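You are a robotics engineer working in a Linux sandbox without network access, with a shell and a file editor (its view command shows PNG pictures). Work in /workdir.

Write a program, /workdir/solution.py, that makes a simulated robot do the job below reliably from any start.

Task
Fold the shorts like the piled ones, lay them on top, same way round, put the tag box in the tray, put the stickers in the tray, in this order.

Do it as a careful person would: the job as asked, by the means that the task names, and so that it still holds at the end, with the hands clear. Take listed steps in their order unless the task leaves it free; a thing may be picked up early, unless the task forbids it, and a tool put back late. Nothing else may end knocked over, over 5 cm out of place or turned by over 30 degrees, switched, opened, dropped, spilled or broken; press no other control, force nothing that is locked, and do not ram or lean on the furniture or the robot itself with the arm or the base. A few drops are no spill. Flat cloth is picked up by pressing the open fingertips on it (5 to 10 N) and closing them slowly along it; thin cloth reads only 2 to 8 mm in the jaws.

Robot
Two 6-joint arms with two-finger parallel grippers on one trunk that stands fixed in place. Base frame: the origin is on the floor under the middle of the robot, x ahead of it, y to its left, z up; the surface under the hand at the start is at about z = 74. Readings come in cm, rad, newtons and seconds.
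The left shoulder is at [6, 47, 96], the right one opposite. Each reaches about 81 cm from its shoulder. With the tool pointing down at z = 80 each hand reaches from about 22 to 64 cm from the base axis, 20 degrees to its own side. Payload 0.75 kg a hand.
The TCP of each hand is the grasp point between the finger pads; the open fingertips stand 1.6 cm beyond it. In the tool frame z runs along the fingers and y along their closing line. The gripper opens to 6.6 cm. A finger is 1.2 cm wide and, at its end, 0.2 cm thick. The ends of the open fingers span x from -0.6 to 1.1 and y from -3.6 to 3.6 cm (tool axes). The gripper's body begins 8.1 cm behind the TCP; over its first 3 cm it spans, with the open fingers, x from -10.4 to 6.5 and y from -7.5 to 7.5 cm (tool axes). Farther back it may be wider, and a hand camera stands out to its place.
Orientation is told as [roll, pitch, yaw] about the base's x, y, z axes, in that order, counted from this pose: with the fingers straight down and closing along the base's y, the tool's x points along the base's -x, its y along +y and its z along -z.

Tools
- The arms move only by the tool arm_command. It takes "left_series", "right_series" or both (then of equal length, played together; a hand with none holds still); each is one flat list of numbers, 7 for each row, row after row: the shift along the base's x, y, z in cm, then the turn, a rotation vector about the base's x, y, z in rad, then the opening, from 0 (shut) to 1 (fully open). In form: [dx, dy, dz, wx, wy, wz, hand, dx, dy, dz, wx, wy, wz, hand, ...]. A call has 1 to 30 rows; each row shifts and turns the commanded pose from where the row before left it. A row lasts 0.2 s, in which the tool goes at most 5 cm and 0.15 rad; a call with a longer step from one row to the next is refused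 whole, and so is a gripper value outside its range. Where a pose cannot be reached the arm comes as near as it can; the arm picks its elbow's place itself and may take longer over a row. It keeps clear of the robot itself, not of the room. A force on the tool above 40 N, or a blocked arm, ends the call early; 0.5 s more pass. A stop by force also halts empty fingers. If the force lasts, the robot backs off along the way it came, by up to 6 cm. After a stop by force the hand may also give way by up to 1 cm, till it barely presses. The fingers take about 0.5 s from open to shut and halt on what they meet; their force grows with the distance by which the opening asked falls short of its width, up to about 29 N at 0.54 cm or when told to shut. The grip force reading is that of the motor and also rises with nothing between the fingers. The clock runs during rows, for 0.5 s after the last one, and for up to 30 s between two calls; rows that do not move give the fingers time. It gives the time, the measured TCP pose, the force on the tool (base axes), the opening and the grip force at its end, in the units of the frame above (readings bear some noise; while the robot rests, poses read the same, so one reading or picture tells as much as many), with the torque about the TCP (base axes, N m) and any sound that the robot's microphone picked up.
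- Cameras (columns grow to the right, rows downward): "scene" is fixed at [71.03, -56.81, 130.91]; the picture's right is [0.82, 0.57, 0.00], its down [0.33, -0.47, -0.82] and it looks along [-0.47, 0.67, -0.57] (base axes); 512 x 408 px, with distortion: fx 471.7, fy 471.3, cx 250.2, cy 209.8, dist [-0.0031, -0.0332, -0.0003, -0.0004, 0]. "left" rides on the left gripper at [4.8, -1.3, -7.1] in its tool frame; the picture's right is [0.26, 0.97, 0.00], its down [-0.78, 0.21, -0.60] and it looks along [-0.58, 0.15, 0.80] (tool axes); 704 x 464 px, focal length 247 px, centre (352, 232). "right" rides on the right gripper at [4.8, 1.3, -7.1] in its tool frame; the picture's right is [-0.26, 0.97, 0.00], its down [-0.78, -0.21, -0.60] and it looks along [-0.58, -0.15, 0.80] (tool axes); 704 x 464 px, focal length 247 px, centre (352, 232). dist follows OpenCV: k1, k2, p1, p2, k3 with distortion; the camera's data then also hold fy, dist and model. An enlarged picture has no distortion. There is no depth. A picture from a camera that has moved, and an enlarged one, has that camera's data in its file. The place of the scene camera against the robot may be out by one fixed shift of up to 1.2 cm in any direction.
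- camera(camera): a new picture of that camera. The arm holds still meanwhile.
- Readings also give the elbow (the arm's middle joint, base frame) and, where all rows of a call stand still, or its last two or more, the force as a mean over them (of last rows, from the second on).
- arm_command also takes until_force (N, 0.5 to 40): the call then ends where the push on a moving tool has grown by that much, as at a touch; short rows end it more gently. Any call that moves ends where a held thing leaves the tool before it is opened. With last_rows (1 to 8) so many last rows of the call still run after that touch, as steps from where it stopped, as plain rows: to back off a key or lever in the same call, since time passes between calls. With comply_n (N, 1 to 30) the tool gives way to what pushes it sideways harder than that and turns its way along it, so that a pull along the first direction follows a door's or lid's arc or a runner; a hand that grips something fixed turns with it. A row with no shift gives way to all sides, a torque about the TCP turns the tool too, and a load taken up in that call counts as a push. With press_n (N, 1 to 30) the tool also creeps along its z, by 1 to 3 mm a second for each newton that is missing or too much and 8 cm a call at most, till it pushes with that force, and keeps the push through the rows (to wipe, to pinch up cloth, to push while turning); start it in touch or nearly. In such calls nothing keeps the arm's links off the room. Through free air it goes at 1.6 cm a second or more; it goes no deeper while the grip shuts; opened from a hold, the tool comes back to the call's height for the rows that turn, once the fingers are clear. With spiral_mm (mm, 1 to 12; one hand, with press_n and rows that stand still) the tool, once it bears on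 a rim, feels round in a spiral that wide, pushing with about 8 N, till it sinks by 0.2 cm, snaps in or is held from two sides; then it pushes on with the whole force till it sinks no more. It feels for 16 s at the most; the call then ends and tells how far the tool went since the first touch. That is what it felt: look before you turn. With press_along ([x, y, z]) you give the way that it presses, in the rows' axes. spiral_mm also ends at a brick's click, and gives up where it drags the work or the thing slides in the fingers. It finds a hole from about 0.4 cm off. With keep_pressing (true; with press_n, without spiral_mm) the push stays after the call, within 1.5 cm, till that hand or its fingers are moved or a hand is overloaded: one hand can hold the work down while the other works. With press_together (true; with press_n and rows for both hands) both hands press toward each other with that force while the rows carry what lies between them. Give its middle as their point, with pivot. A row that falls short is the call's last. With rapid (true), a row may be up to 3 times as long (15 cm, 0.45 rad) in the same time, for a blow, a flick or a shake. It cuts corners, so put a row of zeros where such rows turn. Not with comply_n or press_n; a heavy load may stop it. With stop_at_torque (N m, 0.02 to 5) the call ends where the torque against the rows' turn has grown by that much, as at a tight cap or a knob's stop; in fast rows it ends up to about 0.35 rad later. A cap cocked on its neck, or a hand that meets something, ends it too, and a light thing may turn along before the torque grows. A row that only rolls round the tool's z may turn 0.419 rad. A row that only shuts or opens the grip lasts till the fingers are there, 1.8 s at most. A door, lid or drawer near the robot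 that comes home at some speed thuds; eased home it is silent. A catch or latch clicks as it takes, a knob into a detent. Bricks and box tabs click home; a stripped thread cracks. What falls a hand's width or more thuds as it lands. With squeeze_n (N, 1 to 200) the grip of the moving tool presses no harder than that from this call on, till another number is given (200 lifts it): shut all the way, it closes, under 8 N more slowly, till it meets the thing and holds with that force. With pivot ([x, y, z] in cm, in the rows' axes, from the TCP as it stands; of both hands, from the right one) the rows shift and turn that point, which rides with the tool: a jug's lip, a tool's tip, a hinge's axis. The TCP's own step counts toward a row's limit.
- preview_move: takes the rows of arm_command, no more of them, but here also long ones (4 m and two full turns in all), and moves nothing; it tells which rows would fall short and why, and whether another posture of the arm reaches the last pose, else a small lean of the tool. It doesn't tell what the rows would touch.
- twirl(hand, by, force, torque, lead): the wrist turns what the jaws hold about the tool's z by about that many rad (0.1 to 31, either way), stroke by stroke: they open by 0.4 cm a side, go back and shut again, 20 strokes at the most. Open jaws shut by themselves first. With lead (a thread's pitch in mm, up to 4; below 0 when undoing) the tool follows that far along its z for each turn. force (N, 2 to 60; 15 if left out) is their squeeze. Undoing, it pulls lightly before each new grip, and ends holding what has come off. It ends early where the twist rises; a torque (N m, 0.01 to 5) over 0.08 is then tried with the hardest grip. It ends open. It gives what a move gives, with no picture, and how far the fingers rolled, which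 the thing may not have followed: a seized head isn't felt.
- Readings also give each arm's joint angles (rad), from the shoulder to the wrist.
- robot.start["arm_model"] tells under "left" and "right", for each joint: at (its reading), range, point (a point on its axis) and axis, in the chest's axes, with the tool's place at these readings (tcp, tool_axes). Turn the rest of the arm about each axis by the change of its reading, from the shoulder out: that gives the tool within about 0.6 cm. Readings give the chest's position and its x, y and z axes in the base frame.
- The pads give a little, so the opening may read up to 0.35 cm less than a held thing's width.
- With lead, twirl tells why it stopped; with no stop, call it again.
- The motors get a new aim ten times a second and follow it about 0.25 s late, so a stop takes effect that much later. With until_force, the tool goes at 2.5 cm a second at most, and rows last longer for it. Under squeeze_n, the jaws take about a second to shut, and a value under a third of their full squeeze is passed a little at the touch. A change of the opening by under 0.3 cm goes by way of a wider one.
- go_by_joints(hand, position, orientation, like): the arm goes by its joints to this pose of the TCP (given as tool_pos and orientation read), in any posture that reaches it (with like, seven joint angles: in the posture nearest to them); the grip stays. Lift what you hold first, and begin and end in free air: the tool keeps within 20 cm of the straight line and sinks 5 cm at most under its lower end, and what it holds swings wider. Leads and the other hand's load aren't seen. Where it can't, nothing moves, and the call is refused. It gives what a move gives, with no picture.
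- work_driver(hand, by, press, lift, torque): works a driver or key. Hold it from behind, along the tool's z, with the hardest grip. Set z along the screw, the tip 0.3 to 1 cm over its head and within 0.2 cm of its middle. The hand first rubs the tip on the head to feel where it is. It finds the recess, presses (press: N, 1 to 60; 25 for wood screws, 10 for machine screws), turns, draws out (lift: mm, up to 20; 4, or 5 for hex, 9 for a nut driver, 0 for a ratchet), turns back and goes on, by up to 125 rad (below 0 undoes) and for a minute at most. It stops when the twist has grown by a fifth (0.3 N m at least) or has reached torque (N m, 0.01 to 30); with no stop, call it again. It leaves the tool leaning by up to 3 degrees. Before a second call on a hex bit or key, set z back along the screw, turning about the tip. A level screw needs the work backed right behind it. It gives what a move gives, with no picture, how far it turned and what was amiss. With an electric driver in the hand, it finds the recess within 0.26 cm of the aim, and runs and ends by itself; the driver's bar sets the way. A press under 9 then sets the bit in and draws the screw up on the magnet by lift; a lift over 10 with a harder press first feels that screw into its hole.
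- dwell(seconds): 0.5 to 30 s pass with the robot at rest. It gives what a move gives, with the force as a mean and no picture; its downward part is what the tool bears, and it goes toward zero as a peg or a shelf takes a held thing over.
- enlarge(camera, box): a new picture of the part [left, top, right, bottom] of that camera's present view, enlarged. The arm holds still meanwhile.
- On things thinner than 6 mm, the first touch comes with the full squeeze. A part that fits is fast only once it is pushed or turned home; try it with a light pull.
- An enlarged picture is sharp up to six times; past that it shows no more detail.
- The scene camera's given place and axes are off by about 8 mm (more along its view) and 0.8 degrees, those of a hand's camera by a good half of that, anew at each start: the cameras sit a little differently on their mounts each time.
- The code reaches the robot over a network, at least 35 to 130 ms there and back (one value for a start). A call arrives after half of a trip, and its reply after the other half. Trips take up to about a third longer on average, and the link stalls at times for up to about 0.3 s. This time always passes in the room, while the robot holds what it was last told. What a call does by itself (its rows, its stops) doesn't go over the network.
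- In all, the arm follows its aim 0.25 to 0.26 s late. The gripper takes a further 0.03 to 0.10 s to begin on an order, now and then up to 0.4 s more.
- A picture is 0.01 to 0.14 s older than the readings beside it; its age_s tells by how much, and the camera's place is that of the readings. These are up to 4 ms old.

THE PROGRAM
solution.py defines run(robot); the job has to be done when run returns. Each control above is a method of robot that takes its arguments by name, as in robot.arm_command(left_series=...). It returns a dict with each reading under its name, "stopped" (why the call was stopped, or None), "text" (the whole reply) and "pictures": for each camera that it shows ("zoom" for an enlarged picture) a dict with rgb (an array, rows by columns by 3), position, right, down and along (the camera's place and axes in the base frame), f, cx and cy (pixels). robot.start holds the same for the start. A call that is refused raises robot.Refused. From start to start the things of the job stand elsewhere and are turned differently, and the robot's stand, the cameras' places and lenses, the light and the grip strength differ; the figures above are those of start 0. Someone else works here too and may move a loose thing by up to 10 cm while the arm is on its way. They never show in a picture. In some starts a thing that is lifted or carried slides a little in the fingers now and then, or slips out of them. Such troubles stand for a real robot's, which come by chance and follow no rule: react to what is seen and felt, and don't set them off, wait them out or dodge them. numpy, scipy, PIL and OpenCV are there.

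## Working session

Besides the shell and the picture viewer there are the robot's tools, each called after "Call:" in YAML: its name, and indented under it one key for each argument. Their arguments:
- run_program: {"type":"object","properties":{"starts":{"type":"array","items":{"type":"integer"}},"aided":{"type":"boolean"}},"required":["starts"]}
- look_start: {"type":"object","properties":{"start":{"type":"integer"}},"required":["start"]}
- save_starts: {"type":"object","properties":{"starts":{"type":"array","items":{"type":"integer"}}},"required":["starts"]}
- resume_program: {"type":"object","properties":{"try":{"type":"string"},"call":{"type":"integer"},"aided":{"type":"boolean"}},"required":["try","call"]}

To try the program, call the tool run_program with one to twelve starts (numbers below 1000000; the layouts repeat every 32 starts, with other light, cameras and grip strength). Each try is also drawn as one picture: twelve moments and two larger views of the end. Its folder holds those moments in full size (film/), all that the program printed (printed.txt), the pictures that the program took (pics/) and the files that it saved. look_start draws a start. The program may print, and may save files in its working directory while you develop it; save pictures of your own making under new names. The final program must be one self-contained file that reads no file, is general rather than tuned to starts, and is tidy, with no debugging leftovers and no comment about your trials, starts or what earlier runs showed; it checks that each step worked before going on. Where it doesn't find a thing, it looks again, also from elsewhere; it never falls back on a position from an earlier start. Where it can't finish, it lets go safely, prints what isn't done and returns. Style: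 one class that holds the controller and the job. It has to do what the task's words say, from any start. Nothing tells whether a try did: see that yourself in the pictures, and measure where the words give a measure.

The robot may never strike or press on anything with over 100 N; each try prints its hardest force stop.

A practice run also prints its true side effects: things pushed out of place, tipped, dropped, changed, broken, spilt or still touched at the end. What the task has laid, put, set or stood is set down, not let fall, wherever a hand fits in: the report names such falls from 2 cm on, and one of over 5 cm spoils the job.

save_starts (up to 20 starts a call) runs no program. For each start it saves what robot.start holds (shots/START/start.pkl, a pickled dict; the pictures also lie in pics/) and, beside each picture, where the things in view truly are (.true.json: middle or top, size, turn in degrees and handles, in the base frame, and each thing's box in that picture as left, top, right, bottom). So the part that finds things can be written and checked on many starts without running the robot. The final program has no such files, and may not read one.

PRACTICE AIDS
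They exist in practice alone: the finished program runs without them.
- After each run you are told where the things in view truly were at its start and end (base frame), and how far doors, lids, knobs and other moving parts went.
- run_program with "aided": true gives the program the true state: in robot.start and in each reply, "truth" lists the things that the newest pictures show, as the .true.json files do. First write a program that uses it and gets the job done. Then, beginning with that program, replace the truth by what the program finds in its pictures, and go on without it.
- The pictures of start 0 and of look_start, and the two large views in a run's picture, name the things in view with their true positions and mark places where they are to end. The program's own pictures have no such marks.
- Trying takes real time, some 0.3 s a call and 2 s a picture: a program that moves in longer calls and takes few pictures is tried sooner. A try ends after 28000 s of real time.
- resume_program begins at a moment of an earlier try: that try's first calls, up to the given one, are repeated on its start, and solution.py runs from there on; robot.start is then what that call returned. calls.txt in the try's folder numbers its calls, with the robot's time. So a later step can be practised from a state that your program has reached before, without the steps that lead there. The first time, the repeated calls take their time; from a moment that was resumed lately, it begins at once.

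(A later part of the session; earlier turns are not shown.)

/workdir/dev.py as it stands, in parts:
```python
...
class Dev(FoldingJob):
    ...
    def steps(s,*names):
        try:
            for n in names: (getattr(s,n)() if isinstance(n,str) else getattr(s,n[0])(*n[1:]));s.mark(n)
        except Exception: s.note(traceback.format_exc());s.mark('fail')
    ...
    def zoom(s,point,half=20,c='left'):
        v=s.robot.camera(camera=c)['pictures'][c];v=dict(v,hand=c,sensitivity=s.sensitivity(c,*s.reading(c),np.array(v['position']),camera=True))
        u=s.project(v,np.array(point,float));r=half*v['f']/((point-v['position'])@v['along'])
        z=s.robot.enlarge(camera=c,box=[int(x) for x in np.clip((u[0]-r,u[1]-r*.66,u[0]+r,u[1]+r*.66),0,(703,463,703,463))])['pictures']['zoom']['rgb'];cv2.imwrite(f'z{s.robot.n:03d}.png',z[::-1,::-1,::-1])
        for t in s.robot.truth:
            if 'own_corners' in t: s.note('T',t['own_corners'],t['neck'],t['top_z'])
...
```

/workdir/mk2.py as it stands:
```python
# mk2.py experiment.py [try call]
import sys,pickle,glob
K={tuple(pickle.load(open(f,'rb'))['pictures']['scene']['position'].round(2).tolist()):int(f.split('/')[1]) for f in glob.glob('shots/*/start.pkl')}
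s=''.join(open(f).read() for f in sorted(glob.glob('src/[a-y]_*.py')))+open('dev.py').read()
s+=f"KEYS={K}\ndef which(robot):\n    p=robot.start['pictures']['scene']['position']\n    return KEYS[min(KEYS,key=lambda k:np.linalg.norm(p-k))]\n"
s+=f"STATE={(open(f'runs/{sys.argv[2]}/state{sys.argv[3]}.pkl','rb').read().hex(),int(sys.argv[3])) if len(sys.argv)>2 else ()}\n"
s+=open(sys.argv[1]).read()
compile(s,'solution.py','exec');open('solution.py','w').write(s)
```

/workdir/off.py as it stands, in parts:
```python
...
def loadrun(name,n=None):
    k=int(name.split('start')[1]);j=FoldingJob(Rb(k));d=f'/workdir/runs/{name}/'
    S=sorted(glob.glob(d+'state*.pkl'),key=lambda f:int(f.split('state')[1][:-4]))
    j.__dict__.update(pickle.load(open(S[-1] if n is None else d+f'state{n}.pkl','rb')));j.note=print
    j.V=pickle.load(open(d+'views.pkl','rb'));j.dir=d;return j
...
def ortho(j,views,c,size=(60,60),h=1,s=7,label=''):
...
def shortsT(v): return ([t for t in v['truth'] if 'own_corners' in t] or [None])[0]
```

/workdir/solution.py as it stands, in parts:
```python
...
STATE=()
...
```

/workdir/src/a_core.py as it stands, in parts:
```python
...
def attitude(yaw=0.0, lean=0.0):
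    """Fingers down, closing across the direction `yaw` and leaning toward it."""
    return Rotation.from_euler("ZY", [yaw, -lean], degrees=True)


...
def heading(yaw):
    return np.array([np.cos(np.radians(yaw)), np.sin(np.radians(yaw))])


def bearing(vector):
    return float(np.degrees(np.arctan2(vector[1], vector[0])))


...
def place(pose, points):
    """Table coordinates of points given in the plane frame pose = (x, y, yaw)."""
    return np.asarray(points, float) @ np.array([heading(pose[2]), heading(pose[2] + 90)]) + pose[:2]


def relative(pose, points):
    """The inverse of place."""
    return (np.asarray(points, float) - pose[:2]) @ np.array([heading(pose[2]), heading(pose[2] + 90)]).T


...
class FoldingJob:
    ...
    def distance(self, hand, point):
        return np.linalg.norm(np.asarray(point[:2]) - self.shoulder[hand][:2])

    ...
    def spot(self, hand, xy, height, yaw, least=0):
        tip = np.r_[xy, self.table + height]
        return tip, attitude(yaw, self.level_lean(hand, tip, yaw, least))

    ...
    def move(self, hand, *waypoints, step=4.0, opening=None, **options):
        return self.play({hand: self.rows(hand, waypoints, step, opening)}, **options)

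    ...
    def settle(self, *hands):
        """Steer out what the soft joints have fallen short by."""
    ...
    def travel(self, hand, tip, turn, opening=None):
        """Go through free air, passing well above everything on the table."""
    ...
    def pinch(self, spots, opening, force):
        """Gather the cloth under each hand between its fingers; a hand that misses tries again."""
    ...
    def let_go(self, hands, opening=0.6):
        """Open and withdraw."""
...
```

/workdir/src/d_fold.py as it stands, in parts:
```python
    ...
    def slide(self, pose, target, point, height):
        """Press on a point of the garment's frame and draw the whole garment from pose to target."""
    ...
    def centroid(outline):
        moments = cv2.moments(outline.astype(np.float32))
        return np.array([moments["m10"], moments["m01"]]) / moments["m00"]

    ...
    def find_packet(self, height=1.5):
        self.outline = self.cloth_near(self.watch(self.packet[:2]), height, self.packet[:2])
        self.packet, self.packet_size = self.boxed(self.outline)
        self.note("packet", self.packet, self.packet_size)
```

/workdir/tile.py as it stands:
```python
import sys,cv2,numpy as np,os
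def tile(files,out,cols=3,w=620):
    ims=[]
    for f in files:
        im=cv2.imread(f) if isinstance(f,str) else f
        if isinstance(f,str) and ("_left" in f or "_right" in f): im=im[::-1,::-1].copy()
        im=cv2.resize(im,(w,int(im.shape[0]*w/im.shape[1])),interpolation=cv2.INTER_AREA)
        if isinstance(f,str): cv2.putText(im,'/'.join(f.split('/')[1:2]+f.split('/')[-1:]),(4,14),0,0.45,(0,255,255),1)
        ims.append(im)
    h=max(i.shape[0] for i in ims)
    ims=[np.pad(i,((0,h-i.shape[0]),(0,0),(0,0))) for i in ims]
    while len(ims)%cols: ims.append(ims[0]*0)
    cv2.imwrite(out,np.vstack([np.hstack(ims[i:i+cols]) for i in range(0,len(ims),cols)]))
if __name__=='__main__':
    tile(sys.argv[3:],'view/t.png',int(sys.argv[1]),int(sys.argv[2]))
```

Call:
run_program:
  starts: [0,3,16,28,14,1,2,6,21,30]
  aided: true

```text
start 0: the program ran to its end; ended at 354 s after 220 calls; force stops 0; side effects: none; picture: runs/024_start0/film.png
truly, at the start (base frame, cm): red shorts middle [48.8, -23.0, 74.3], its own corners (two of the hem, then the upper outer ends) [[25.0, 8.7, 74.6], [25.0, -54.7, 74.6], [73.0, -42.8, 74.7], [72.9, -3.5, 75.1]], the middle of its top edge [73.0, -23.0, 74.2], 100% lying open; tag box middle [33.8, 28.2, 75.4], turned 61.0 degrees; order tray top [48.0, 21.0, 74.4], turned -90.0 degrees; stickers middle [29.5, 12.9, 75.3], turned 176.0 degrees; tray middle [48.0, 21.0, 76.0], turned -90.0 degrees
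truly, at the end (base frame, cm): red shorts middle [40.7, -70.4, 78.3], its own corners (two of the hem, then the upper outer ends) [[49.4, -76.4, 77.6], [48.2, -86.9, 77.4], [53.4, -80.5, 77.4], [52.0, -80.3, 78.6]], the middle of its top edge [57.3, -61.9, 78.9], 29% lying open; tag box middle [33.8, 28.2, 75.4], turned 61.0 degrees; order tray top [48.0, 21.0, 74.4], turned -90.0 degrees; stickers middle [29.5, 12.9, 75.3], turned 176.0 degrees; tray middle [48.0, 21.0, 76.0], turned -90.0 degrees

start 3: the program ran to its end; ended at 360 s after 222 calls; force stops 0; side effects: none; picture: runs/024_start3/film.png
truly, at the start (base frame, cm): red shorts middle [48.8, -23.0, 74.3], its own corners (two of the hem, then the upper outer ends) [[25.0, 8.7, 74.6], [25.0, -54.7, 74.6], [73.0, -42.8, 74.7], [72.9, -3.5, 75.1]], the middle of its top edge [73.0, -23.0, 74.2], 100% lying open; tag box middle [27.0, 23.7, 75.4], turned -5.0 degrees; order tray top [48.0, 21.0, 74.4], turned -90.0 degrees; stickers middle [26.7, 16.0, 75.3], turned -93.0 degrees; tray middle [48.0, 21.0, 76.0], turned -90.0 degrees
truly, at the end (base frame, cm): red shorts middle [37.9, -69.7, 75.5], its own corners (two of the hem, then the upper outer ends) [[45.8, -83.1, 74.1], [47.3, -84.7, 74.2], [53.0, -77.1, 74.4], [51.5, -76.7, 75.9]], the middle of its top edge [53.0, -58.0, 75.5], 27% lying open; tag box middle [27.0, 23.7, 75.4], turned -5.0 degrees; order tray top [48.0, 21.0, 74.4], turned -90.0 degrees; stickers middle [26.7, 16.0, 75.3], turned -93.0 degrees; tray middle [48.0, 21.0, 76.0], turned -90.0 degrees

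start 16: the program ran to its end; ended at 326 s after 196 calls; force stops 0; side effects: none; picture: runs/024_start16/film.png
truly, at the start (base frame, cm): red shorts middle [43.8, -33.0, 74.3], its own corners (two of the hem, then the upper outer ends) [[20.0, -1.3, 74.6], [20.0, -64.7, 74.6], [68.0, -52.8, 74.7], [67.9, -13.5, 75.1]], the middle of its top edge [68.0, -33.0, 74.2], 100% lying open; tag box middle [38.2, 24.6, 75.4], turned -177.0 degrees; order tray top [43.0, 11.0, 74.4], turned -90.0 degrees; stickers middle [23.7, 16.9, 75.3], turned 84.0 degrees; tray middle [43.0, 11.0, 76.0], turned -90.0 degrees
truly, at the end (base frame, cm): red shorts middle [34.7, -79.4, 78.2], its own corners (two of the hem, then the upper outer ends) [[44.6, -91.9, 77.3], [40.5, -95.6, 77.4], [49.1, -86.3, 77.4], [47.1, -88.9, 78.5]], the middle of its top edge [50.3, -70.1, 79.4], 29% lying open; tag box middle [38.2, 24.6, 75.4], turned -177.0 degrees; order tray top [43.0, 11.0, 74.4], turned -90.0 degrees; stickers middle [23.7, 16.9, 75.3], turned 84.0 degrees

start 28: the program ran to its end; ended at 403 s after 282 calls; force stops 0; side effects: none; picture: runs/024_start28/film.png
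truly, at the start (base frame, cm): red shorts middle [43.8, -18.0, 74.3], its own corners (two of the hem, then the upper outer ends) [[20.0, 13.7, 74.6], [20.0, -49.7, 74.6], [68.0, -37.8, 74.7], [67.9, 1.5, 75.0]], the middle of its top edge [68.0, -18.0, 74.2], 100% lying open; tag box middle [23.8, 18.0, 75.4], turned -86.0 degrees; order tray top [43.0, 26.0, 74.4], turned -90.0 degrees; stickers middle [27.6, 40.4, 75.3], turned 147.0 degrees; tray middle [43.0, 26.0, 76.0], turned -90.0 degrees
truly, at the end (base frame, cm): red shorts middle [37.7, -63.4, 78.2], its own corners (two of the hem, then the upper outer ends) [[49.4, -74.3, 77.2], [49.9, -76.1, 78.6], [50.6, -72.7, 78.6], [48.9, -72.6, 80.0]], the middle of its top edge [52.8, -54.1, 78.5], 28% lying open; tag box middle [43.1, 23.2, 75.8], turned -1.0 degrees; order tray top [43.0, 26.0, 74.4], turned -90.0 degrees; stickers middle [43.0, 29.8, 75.7], turned 53.0 degrees; tray middle [43.0, 26.0, 76.0], turned -90.0 degrees; folded red shorts middle [37.7, -67.7, 76.4], turned -80.0 degrees

start 14: the program ran to its end; ended at 380 s after 255 calls; force stops 0; side effects: none; picture: runs/024_start14/film.png
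truly, at the start (base frame, cm): red shorts middle [48.8, -38.0, 74.3], its own corners (two of the hem, then the upper outer ends) [[25.0, -6.3, 74.6], [25.0, -69.7, 74.6], [73.0, -57.8, 74.7], [72.9, -18.5, 75.1]], the middle of its top edge [73.0, -38.0, 74.2], 100% lying open; tag box middle [33.0, 21.7, 75.4], turned 142.0 degrees; order tray top [48.0, 6.0, 74.4], turned -90.0 degrees; stickers middle [34.6, -0.9, 75.3], turned 122.0 degrees; tray middle [48.0, 6.0, 76.0], turned -90.0 degrees
truly, at the end (base frame, cm): red shorts middle [40.7, -85.4, 78.2], its own corners (two of the hem, then the upper outer ends) [[49.3, -96.7, 77.3], [49.3, -101.0, 77.4], [57.2, -89.2, 77.5], [54.9, -92.0, 78.8]], the middle of its top edge [55.0, -73.2, 79.6], 29% lying open; tag box middle [48.0, 3.2, 75.8], turned 180.0 degrees; order tray top [48.0, 6.0, 74.4], turned -90.0 degrees; stickers middle [48.0, 10.0, 75.7], turned 33.0 degrees; tray middle [48.0, 6.0, 76.0], turned -90.0 degrees

start 1: the program ran to its end; ended at 225 s after 147 calls; force stops 0; side effects: none; picture: runs/024_start1/film.png
truly, at the start (base frame, cm): red shorts middle [53.8, -28.0, 74.3], its own corners (two of the hem, then the upper outer ends) [[30.0, 3.7, 74.6], [30.0, -59.7, 74.6], [78.0, -47.8, 74.7], [77.9, -8.5, 75.1]], the middle of its top edge [78.0, -28.0, 74.2], 100% lying open; tag box middle [31.6, 14.6, 75.4], turned 27.0 degrees; order tray top [53.0, 16.0, 74.4], turned -90.0 degrees; stickers middle [40.9, 11.5, 75.3], turned 91.0 degrees; tray middle [53.0, 16.0, 76.0], turned -90.0 degrees
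truly, at the end (base frame, cm): red shorts middle [56.2, -12.7, 74.5], its own corners (two of the hem, then the upper outer ends) [[33.4, -29.3, 76.6], [33.3, -30.4, 74.2], [80.0, -19.2, 74.4], [78.9, -18.8, 76.0]], the middle of its top edge [80.4, -0.3, 75.5], 50% lying open; tag box middle [31.6, 14.6, 75.4], turned 27.0 degrees; order tray top [53.0, 16.0, 74.4], turned -90.0 degrees; stickers middle [40.9, 11.5, 75.3], turned 91.0 degrees

start 2: the program ran to its end; ended at 224 s after 153 calls; force stops 0; side effects: none; picture: runs/024_start2/film.png
truly, at the start (base frame, cm): red shorts middle [53.8, -18.0, 74.3], its own corners (two of the hem, then the upper outer ends) [[30.0, 13.7, 74.6], [30.0, -49.7, 74.6], [78.0, -37.8, 74.7], [77.9, 1.5, 75.1]], the middle of its top edge [78.0, -18.0, 74.2], 100% lying open; tag box middle [37.5, 40.2, 75.4], turned -27.0 degrees; order tray top [53.0, 26.0, 74.4], turned -90.0 degrees; stickers middle [34.8, 24.2, 75.3], turned 170.0 degrees; tray middle [53.0, 26.0, 76.0], turned -90.0 degrees
truly, at the end (base frame, cm): red shorts middle [56.2, -9.5, 74.5], its own corners (two of the hem, then the upper outer ends) [[33.4, -25.1, 75.3], [33.7, -26.8, 74.2], [80.2, -15.1, 74.5], [78.6, -16.9, 76.1]], the middle of its top edge [80.5, 2.1, 76.2], 50% lying open; tag box middle [37.5, 40.2, 75.4], turned -27.0 degrees; order tray top [53.0, 26.0, 74.4], turned -90.0 degrees; stickers middle [34.8, 24.2, 75.3], turned 170.0 degrees; tray middle [53.0, 26.0, 76.0], turned -90.0 degrees

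start 6: the program ran to its end; ended at 357 s after 221 calls; force stops 0; side effects: none; picture: runs/024_start6/film.png
truly, at the start (base frame, cm): red shorts middle [48.8, -28.0, 74.3], its own corners (two of the hem, then the upper outer ends) [[25.0, 3.7, 74.6], [25.0, -59.7, 74.6], [73.0, -47.8, 74.7], [72.9, -8.5, 75.1]], the middle of its top edge [73.0, -28.0, 74.2], 100% lying open; tag box middle [28.0, 17.7, 75.4], turned -173.0 degrees; order tray top [48.0, 16.0, 74.4], turned -90.0 degrees; stickers middle [27.2, 8.2, 75.3], turned 4.0 degrees; tray middle [48.0, 16.0, 76.0], turned -90.0 degrees
truly, at the end (base frame, cm): red shorts middle [41.6, -74.8, 78.2], its own corners (two of the hem, then the upper outer ends) [[50.3, -81.0, 78.1], [54.5, -86.3, 75.7], [57.6, -77.9, 75.3], [52.9, -84.0, 79.6]], the middle of its top edge [55.3, -65.3, 79.4], 30% lying open; tag box middle [28.0, 17.7, 75.4], turned -173.0 degrees; order tray top [48.0, 16.0, 74.4], turned -90.0 degrees; stickers middle [27.2, 8.2, 75.3], turned 4.0 degrees

start 21: the program ran to its end; ended at 322 s after 216 calls; force stops 0; side effects: none; picture: runs/024_start21/film.png
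truly, at the start (base frame, cm): red shorts middle [48.8, -18.0, 74.3], its own corners (two of the hem, then the upper outer ends) [[25.0, 13.7, 74.6], [25.0, -49.7, 74.6], [73.0, -37.8, 74.7], [72.9, 1.5, 75.1]], the middle of its top edge [73.0, -18.0, 74.2], 100% lying open; tag box middle [28.6, 39.3, 75.4], turned -65.0 degrees; order tray top [48.0, 26.0, 74.4], turned -90.0 degrees; stickers middle [26.4, 25.8, 75.3], turned -14.0 degrees; tray middle [48.0, 26.0, 76.0], turned -90.0 degrees
truly, at the end (base frame, cm): red shorts middle [42.5, -63.8, 77.5], its own corners (two of the hem, then the upper outer ends) [[53.5, -70.1, 74.5], [56.1, -74.0, 75.5], [56.6, -69.0, 76.4], [55.6, -71.5, 78.7]], the middle of its top edge [54.9, -52.6, 75.9], 26% lying open; tag box middle [28.6, 39.3, 75.4], turned -65.0 degrees; order tray top [48.0, 26.0, 74.4], turned -90.0 degrees; stickers middle [26.4, 25.8, 75.3], turned -14.0 degrees; tray middle [48.0, 26.0, 76.0], turned -90.0 degrees

start 30: the program ran to its end; ended at 169 s after 115 calls; force stops 0; side effects: none; picture: runs/024_start30/film.png
truly, at the start (base frame, cm): red shorts middle [48.8, -38.0, 74.3], its own corners (two of the hem, then the upper outer ends) [[25.0, -6.3, 74.6], [25.0, -69.7, 74.6], [73.0, -57.8, 74.7], [72.9, -18.5, 75.1]], the middle of its top edge [73.0, -38.0, 74.2], 100% lying open; tag box middle [41.7, 21.8, 75.4], turned 177.0 degrees; order tray top [48.0, 6.0, 74.4], turned -90.0 degrees; stickers middle [34.7, 0.8, 75.3], turned 110.0 degrees; tray middle [48.0, 6.0, 76.0], turned -90.0 degrees
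truly, at the end (base frame, cm): red shorts middle [43.0, -23.1, 74.5], its own corners (two of the hem, then the upper outer ends) [[20.2, -41.0, 75.5], [20.7, -40.4, 74.1], [67.1, -27.8, 74.4], [65.5, -30.7, 75.7]], the middle of its top edge [67.1, -11.5, 76.3], 51% lying open; tag box middle [41.7, 21.8, 75.4], turned 177.0 degrees; order tray top [48.0, 6.0, 74.4], turned -90.0 degrees; stickers middle [34.7, 0.8, 75.3], turned 110.0 degrees
```

```bash
cd /workdir; python3 rep.py 024; rm -f view/t.png; python3 tile.py 4 480 runs/024*/z*.png
```

```text
start0 {} A [-0.6 1.1 2.4] B [-1.6 0.1 1.7] top 2.5 pk [27.4 28.9] 
    hem [7.2 -3. ] [6.9 -13.5] waist [11.5 -6.7] [10.1 -6.6] neck [13.8 12.1] fold [-13.5 15. ] [-10.3 -13.1] OUT far/left/near/right [-0.1 -0.9 -0.4 -2.3] h 4.2 0.29
start1 {awipe:1.5} A [0.1 1. 2.6] B [-1.2 0.3 2. ] top 2.7
    !     raise RuntimeError(f"the {hand} hand cannot press at {np.round(tip)}")
    ! RuntimeError: the left hand cannot press at [53. -4. 75.]
start14 {} A [0.4 0.5 1.8] B [-2. -2. 2.1] top 2.5 pk [28.3 30.1] 
    hem [5.2 -10.1] [4.6 -14.4] waist [14.1 -3.8] [11.4 -6.3] neck [14.2 12.3] fold [-13.1 15.4] [-12.7 -10.8] OUT far/left/near/right [0.6 -0.5 -0.8 -1.5] h 3.6 0.29
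start16 {dyaw:60} A [0.3 -0.6 1.6] B [-1.6 -2.5 1.7] top 2.5 pk [27.8 29.6] 
    hem [9.9 -8.5] [6.3 -12.6] waist [13.8 -2.5] [12.1 -5.3] neck [13.3 13.8] fold [-14.4 14.3] [-11.5 -11.7] OUT far/left/near/right [-0.1 -0.8 0.5 -3.2] h 4.0 0.29
    ! [141] STOP stopped in row 3 (left hand): the held thing left the tool; the commanded pose is now the measured one stopped in row 3 (left hand): the he
start2 {bwipe:1.5,awipe:1.5} A [-0.3 1.6 1.2] B [-1.6 -2. 2.2] top 2.5
    !     raise RuntimeError(f"the {hand} hand cannot press at {np.round(tip)}")
    ! RuntimeError: the left hand cannot press at [53. -1. 75.]
start21 {dopen:0.6} A [0.9 2. 2.7] B [-1.9 -2.3 1.4] top 2.7 pk [27.5 29.4] 
    hem [9.7 -4. ] [11.8 -8.2] waist [12.9 -3.3] [11.6 -5.7] neck [13.2 13.2] fold [-12.8 15.7] [-10.6 -11.1] OUT far/left/near/right [-0.7 -0.2 -1.1 -4.8] h 3.1 0.26
    ! [120] STOP None right hand out of reach, approached as far as the arm can: row 7 (row 7: the arm would meet the robot's body; short by 0.7 cm and 0.0 
start28 {bwipe:1.8,dyaw:60} A [2.7 2.4 3. ] B [-1.8 0.1 2. ] top 3.0 pk [27.6 28.9] 
    hem [11.8 -7.7] [12.3 -9.5] waist [13. -6.1] [11.3 -6. ] neck [15.2 12.5] fold [-12.2 15.7] [-11.1 -10.7] OUT far/left/near/right [1.3 -0.2 -1.7 -5.1] h 3.4 0.28
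start3 {bwipe:1.8} A [0.1 1.1 2.5] B [-1.5 0.3 2. ] top 2.7 pk [27.5 29.2] 
    hem [5.4 -10.7] [6.9 -12.3] waist [12.4 -4.5] [10.9 -4.1] neck [11.7 14.6] fold [-15.8 13.4] [-10.8 -10.6] OUT far/left/near/right [-1.5 -1.2 1.9 -3.6] h 4.5 0.27
start30 {bu:0.5} A [-0.5 -0.7 1.5] B [-1.6 -3. 1.7] top 2.4
    !     raise RuntimeError(f"the {hand} hand cannot press at {np.round(tip)}")
    ! RuntimeError: the left hand cannot press at [ 39. -14.  75.]
start6 {dyaw:60,dopen:0.6} A [0.5 0.4 1.7] B [-1.7 0.6 2. ] top 2.5 pk [27.3 29. ] 
    hem [9.2 -2. ] [13.3 -7.3] waist [16.5 1. ] [11.7 -5. ] neck [14.4 13.7] fold [-12.7 15.3] [-11.3 -10.3] OUT far/left/near/right [2.6 0.6 -1.2 -5.5] h 3.4 0.3
```

View /workdir/view/t.png

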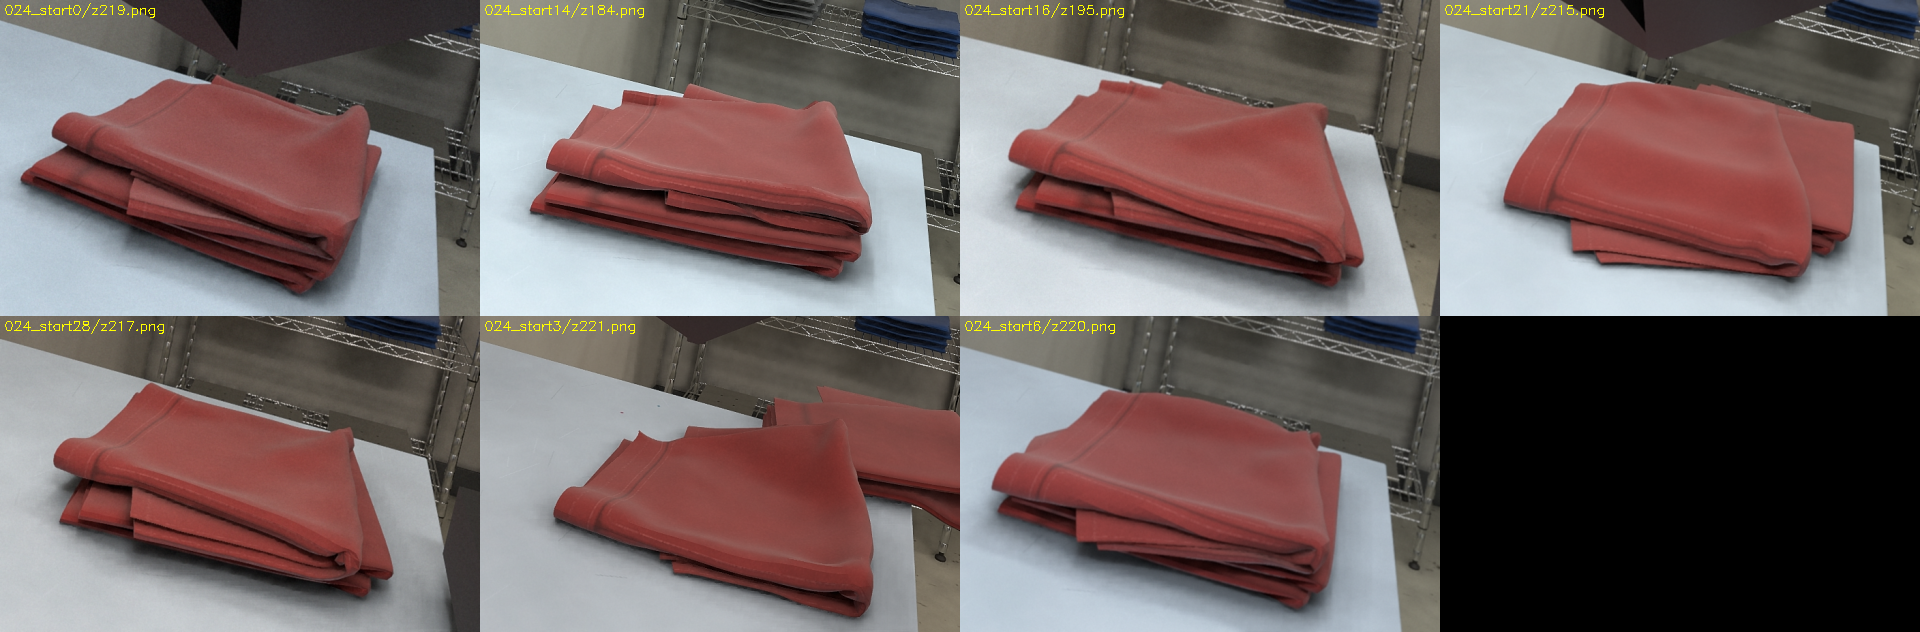

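```bash
cd /workdir && for k in 3 21 28 14; do echo "-- $k"; grep shorts runs/024_start$k/log.txt | cut -c1-150; sed -n '/= bring_beside/,/= draw_onto/p' runs/024_start$k/log.txt | grep -v ' T ' | sed -n '4,9p' | cut -c1-120; done; python3 - <<'EOF'
from off import *
np.set_printoptions(precision=1)
for d in sorted(glob.glob('runs/024_*')):
    j=loadrun(d[5:]);last=None;o=[]
    for v in j.V:
        P=[(t['centre'][:2],t['yaw']) for t in v['truth'] if t['name'].startswith('folded')]
        if P and P[0]!=last: o.append((v['n'],P[0]));last=P[0]
    print(d[9:],o)
EOF
rm view/t.png; cat > lastv.py <<'EOF'
# ortho of the last watch with the pile's first true box
from off import *
ims=[]
for d in sorted(glob.glob(f'runs/{sys.argv[1]}_*')):
    if '= draw_onto' not in open(d+'/log.txt').read(): continue
    j=loadrun(d[5:]);P=max([q for v in j.V for q in v['truth'] if q['name'].startswith('folded')][:2],key=lambda q:q['centre'][2])
    R=[v for v in j.V if v['hand']=='right'];T=shortsT(R[-1])
    im,px=ortho(j,[R[i] for i in(-2,-1,-4,-3)],P['centre'],(42,46),4,10,d[5:]);ims.append(im)
    cv2.polylines(im,[px(place(np.r_[P['centre'][:2],P['yaw']+90],np.array([[1,1],[1,-1],[-1,-1],[-1,1]])*[13.9,15.85]))],True,(0,255,0),1)
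    for p,col in zip(px(T['own_corners']+[T['neck']]),[(0,255,0),(255,0,0),(255,0,0),(0,255,0),(0,255,255)]): cv2.circle(im,tuple(p),3,col,-1)
tile(ims,'view/t.png',min(len(ims),5),380)
EOF
python3 lastv.py 024
```

```text
-- 3
[58] shorts [ 25.3 -22.9   0.2] 47.55 31.85 19.63 pile [ 41.1 -71.3  -2.3] [27.  29.9] 3.51
[201]   . r tip [ 59.2 -49.5  75.1] goal [ 58.8 -49.4  75.1] F [-4.5, 0.4, 10.0] w 5.27 8 
[202]   . r tip [ 59.2 -49.5  75.1] goal [ 58.8 -49.4  75.1] F [-3.1, 0.0, 10.9] w 5.27 8 
[203]   . r tip [ 59.4 -49.3  75.2] goal [ 58.8 -49.4  75.2] F [-0.7, 0.4, 9.9] w 0.9 8 
[204]   . r tip [ 59.4 -49.3  75.2] goal [ 58.8 -49.4  75.2] F [0.5, 0.7, 8.9] w 0.78  
[206]   . r tip [ 32.5 -78.5  78.9] goal [ 31.5 -79.7  79.3] F [-2.3, 8.4, 6.5] w 0.78  
[207]   . r tip [ 31.5 -79.7  79.1] goal [ 31.5 -79.7  79.3] F [-1.0, 7.9, 4.3] w 0.78  
-- 21
[55] shorts [ 24.9 -18.    0.2] 47.47 31.5 19.62 pile [ 43.  -66.4   5.8] [26.8 29.6] 3.53
[190]   . r tip [ 57.8 -42.8  76.3] goal [ 58.1 -42.7  77.2] F [12.6, 1.0, -4.1] w 3.98  
[191]   . r tip [ 58.1 -42.9  76.9] goal [ 58.1 -42.7  77.2] F [13.1, 0.3, -4.8] w 3.98  
[192]   . r tip [ 58.7 -42.8  75.6] goal [ 58.1 -42.7  75.6] F [0.7, 0.2, 4.1] w 3.98 8 
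[193]   . r tip [ 58.9 -42.8  75.3] goal [ 58.1 -42.7  75.3] F [3.4, -0.3, 12.3] w 3.98 8 
[194]   . r tip [ 58.9 -42.8  75.3] goal [ 58.1 -42.7  75.3] F [0.8, -0.5, 12.1] w 3.98 8 
[195]   . r tip [ 59.  -42.8  75.3] goal [ 58.1 -42.7  75.3] F [-3.3, -0.5, 9.4] w 0.9 8 
-- 28
[56] shorts [ 19.8 -18.2  -0.4] 47.45 31.86 19.51 pile [ 36.6 -65.9  -1.5] [26.9 29.7] 3.5
[193]   . r tip [ 53.9 -44.5  76.4] goal [ 54.2 -44.3  77.2] F [8.9, 0.4, -1.8] w 5.28  
[194]   . r tip [ 53.9 -44.5  76.7] goal [ 54.2 -44.3  77.2] F [4.6, 0.4, -4.5] w 5.28  
[195]   . r tip [ 54.6 -44.4  75.3] goal [ 54.2 -44.3  75.3] F [-3.0, -0.3, 8.6] w 5.3 8 
[196]   . r tip [ 54.6 -44.4  75.2] goal [ 54.2 -44.3  75.2] F [-5.7, -0.7, 9.9] w 5.3 8 
[197]   . r tip [ 54.7 -44.3  75.2] goal [ 54.2 -44.3  75.2] F [-4.8, -0.7, 10.4] w 0.86 8 
[198]   . r tip [ 54.7 -44.3  75.2] goal [ 54.2 -44.3  75.2] F [-4.9, -0.2, 9.9] w 0.86  
-- 14
[53] shorts [ 25.9 -38.1   0.1] 47.47 31.73 19.62 pile [ 43.5 -86.7   6.9] [27.1 30. ] 3.25
[159]   . r tip [ 56.6 -62.1  76.3] goal [ 56.8 -62.2  77.2] F [1.0, 0.3, -2.2] w 5.25  
[160]   . r tip [ 56.6 -62.2  76.4] goal [ 56.8 -62.2  77.2] F [6.2, -1.8, -4.3] w 5.25  
[161]   . r tip [ 57.2 -62.4  75.2] goal [ 56.8 -62.2  75.2] F [-2.0, 0.6, 4.6] w 5.29 8 
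[162]   . r tip [ 57.4 -62.5  74.9] goal [ 56.8 -62.2  74.9] F [-1.6, 0.9, 10.4] w 5.25 8 
[163]   . r tip [ 57.4 -62.5  74.9] goal [ 56.8 -62.2  74.9] F [-5.3, 2.5, 11.0] w 5.25 8 
[164]   . r tip [ 57.7 -62.4  75. ] goal [ 56.8 -62.2  75. ] F [-3.4, 2.1, 10.4] w 1.18 8 
start0 [(40, ([42.5, -72.8], -95.0)), (127, ([42.5, -72.7], -95.0)), (209, ([42.3, -72.9], -95.0))]
start1 [(40, ([52.1, -78.7], -90.0)), (123, ([52.0, -78.6], -90.0))]
start14 [(19, ([42.7, -87.4], -82.0))]
start16 [(40, ([35.6, -82.4], -96.0)), (185, ([35.3, -83.9], -84.0))]
start2 [(40, ([44.0, -67.0], -90.0))]
start21 [(40, ([43.4, -67.3], -83.0)), (124, ([43.4, -67.3], -84.0)), (205, ([38.3, -75.0], -89.0))]
start28 [(40, ([37.6, -66.6], -90.0)), (126, ([37.7, -67.6], -80.0)), (207, ([37.7, -67.7], -80.0))]
start3 [(19, ([40.8, -72.2], -92.0)), (192, ([40.0, -73.3], -94.0))]
start30 [(40, ([42.5, -87.8], -86.0))]
start6 [(40, ([41.1, -79.2], -89.0)), (210, ([40.6, -79.9], -91.0))]
```

View /workdir/view/t.png

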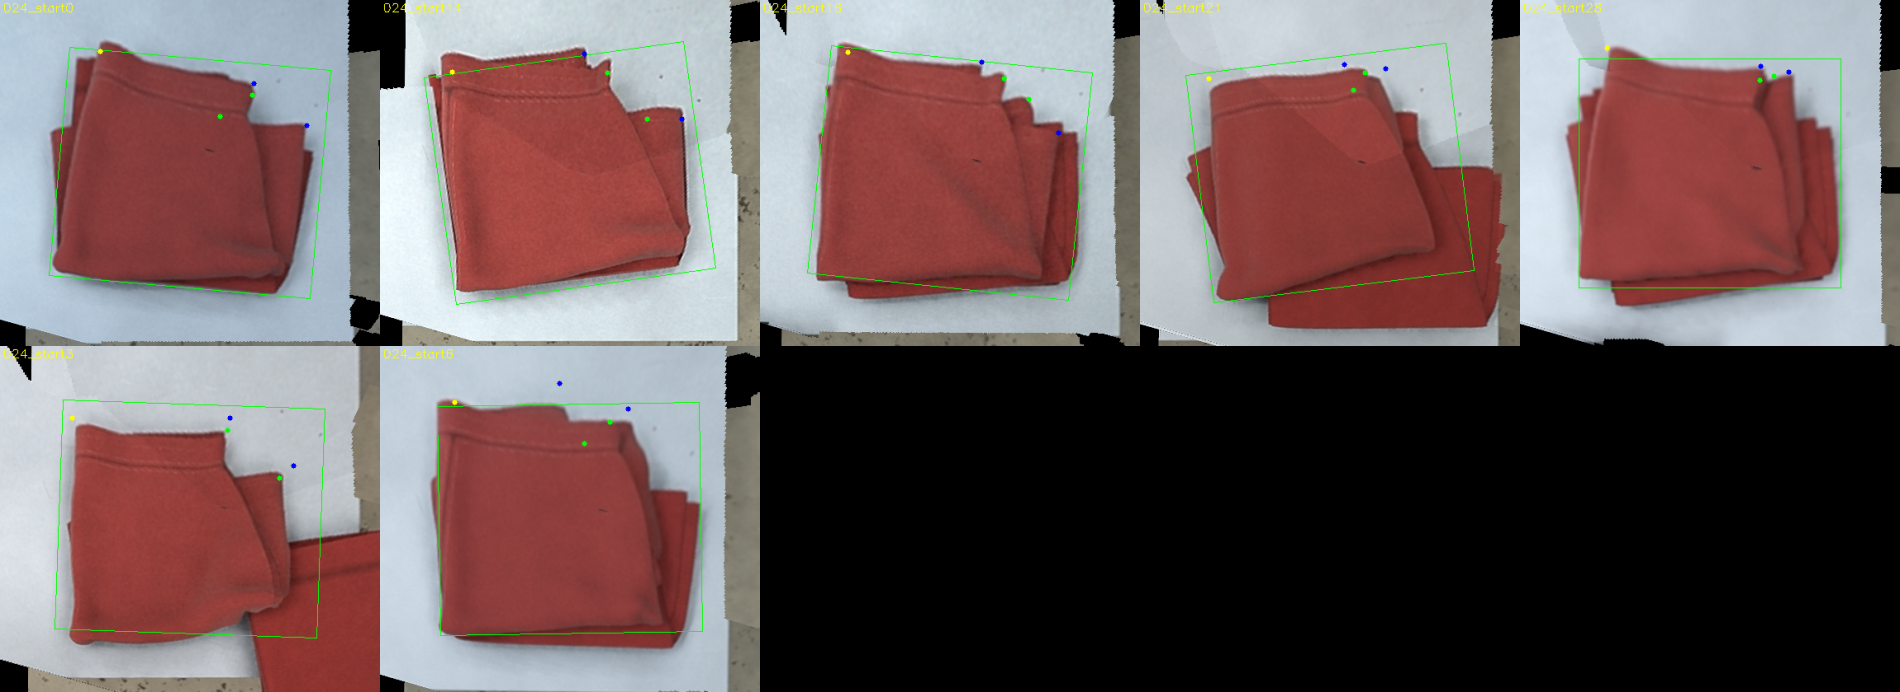

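```bash
cd /workdir && cat > src/e_stack.py <<'EOF'
    # ------------------------------------------------------------------ stacking

    def seat(self):
        """Where the packet's middle lies when its folded side is flush with the pile's."""
        return np.r_[place(self.pile, [0.2, (self.pile_size[1] - self.packet_size[1]) / 3]), self.pile[2]]

    def shift_packet(self, ahead, aside):
        target = np.r_[place(self.seat(), [ahead, aside]), self.pile[2]]
        point = relative(self.packet, self.centroid(self.outline)) - [1, 0]
        while self.distance("right", place(target, point)) > 71:
            point -= 0.5 * heading(bearing(target - self.packet) - self.packet[2])
        self.slide(self.packet, target, point, 1.2)
        self.packet = target
        self.find_packet()

    def bring_beside_pile(self):
        self.shift_packet(32, self.packet_size[1] + 2)
        self.shift_packet(31, self.P.get("aside", 0))

    def draw_onto_pile(self):
        own = relative(self.packet, self.outline)
        middle = relative(self.packet, self.centroid(self.outline)) - [1, 0]
        way = relative(self.packet, self.seat()[:2])
        point = middle + way * (self.P.get("inside", 2.5) - self.packet_size[0] / 2 - middle[0]) / way[0]
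        yaw = self.P.get("dyaw", -90)
        self.pinch({"right": self.spot("right", place(self.packet, point), 1.2, self.packet[2] + yaw)}, self.P.get("dopen", 0.8), 8)
        start, turn = self.goal["right"]
        end, end_turn = self.spot("right", place(self.seat(), point), self.pile_height + 1.8, self.pile[2] + yaw)
        end_turn = attitude(0, self.P.get("droll", 0)) * end_turn
        level = self.table + self.P.get("level", 10)
        at = lambda part: np.r_[(start + (end - start) * part)[:2], level]
        E = np.r_[self.pile[:2] + [12, 0], 77]
        self.move("right", (at(0.03), turn), step=1.2);self.zoom(E, 30)
        self.move("right", (at(0.3), end_turn), step=1.2);self.zoom(E, 30)
        self.move("right", (at(0.65), end_turn), step=1.2);self.zoom(E, 30)
        self.move("right", (at(0.8), end_turn), (end, end_turn), step=1.2)
        self.settle("right");self.zoom(E, 30)
        self.let_go(["right"], self.P.get("dlet", 0.8));self.zoom(E, 30)
        self.packet = self.seat()
        self.find_packet(self.pile_height + 1)

EOF
cat > x4.py <<'EOF'
def run(robot):
    j=Dev(robot,*STATE);j.P=dict()
    j.steps('bring_beside_pile')
    j.travel('left',np.array([26,-19,104.]),attitude(-72,60),0)
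    j.steps('draw_onto_pile')
EOF
python3 mk2.py x4.py 018_start8 138
cat > one.sh <<'EOF'
R=$(ls -d runs/* | tail -1); N=${R:5:3}; rm -f view/t.png; python3 lastv.py $N; mv view/t.png view/o.png; python3 rep.py $N; python3 - <<E
import sys;sys.path.insert(0,'.')
from off import *
o=cv2.imread('view/o.png');o=np.pad(o,((0,0),(70,70),(0,0)))
tile(sorted(glob.glob('$R/z*.png'))+[o],'view/t.png',3,520)
E
EOF
```

```text
(no output)
```

Call:
resume_program:
  try: "018_start8"
  call: 138
  aided: true

```text
start 8: the program ran to its end; ended at 317 s after 71 calls; force stops 0; side effects: none; picture: runs/025_start8/film.png
truly, at the start (base frame, cm): red shorts middle [43.8, -33.0, 74.3], its own corners (two of the hem, then the upper outer ends) [[20.0, -1.3, 74.6], [20.0, -64.7, 74.6], [68.0, -52.8, 74.7], [67.9, -13.5, 75.1]], the middle of its top edge [68.0, -33.0, 74.2], 100% lying open; tag box middle [28.0, 23.1, 75.4], turned 15.0 degrees; order tray top [43.0, 11.0, 74.4], turned -90.0 degrees; stickers middle [24.3, 9.8, 75.3], turned -157.0 degrees; tray middle [43.0, 11.0, 76.0], turned -90.0 degrees
truly, at the end (base frame, cm): red shorts middle [32.9, -80.6, 78.1], its own corners (two of the hem, then the upper outer ends) [[41.3, -95.8, 77.3], [42.1, -97.7, 77.4], [49.3, -85.3, 78.0], [46.5, -84.5, 79.4]], the middle of its top edge [47.0, -66.2, 78.5], 32% lying open; tag box middle [28.0, 23.1, 75.4], turned 15.0 degrees; order tray top [43.0, 11.0, 74.4], turned -90.0 degrees; stickers middle [24.3, 9.8, 75.3], turned -157.0 degrees; folded red shorts middle [35.2, -82.9, 76.4], turned -86.0 degrees; folded red shorts middle [34.7, -84.0, 74.8], turned -89.0 degrees; tray middle [43.0, 11.0, 76.0], turned -90.0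 degrees
```

```bash
cd /workdir && bash one.sh
```

```text
start8 {} 
    hem [5.1 -13.3] [5.8 -15.2] waist [13.8 -3.4] [11.1 -2.4] neck [12.8 15.8] fold [-13.7 15. ] [-13.1 -12.7] OUT far/left/near/right [-0.1 -0. -0.2 -0.6] h 3.5 0.32
```

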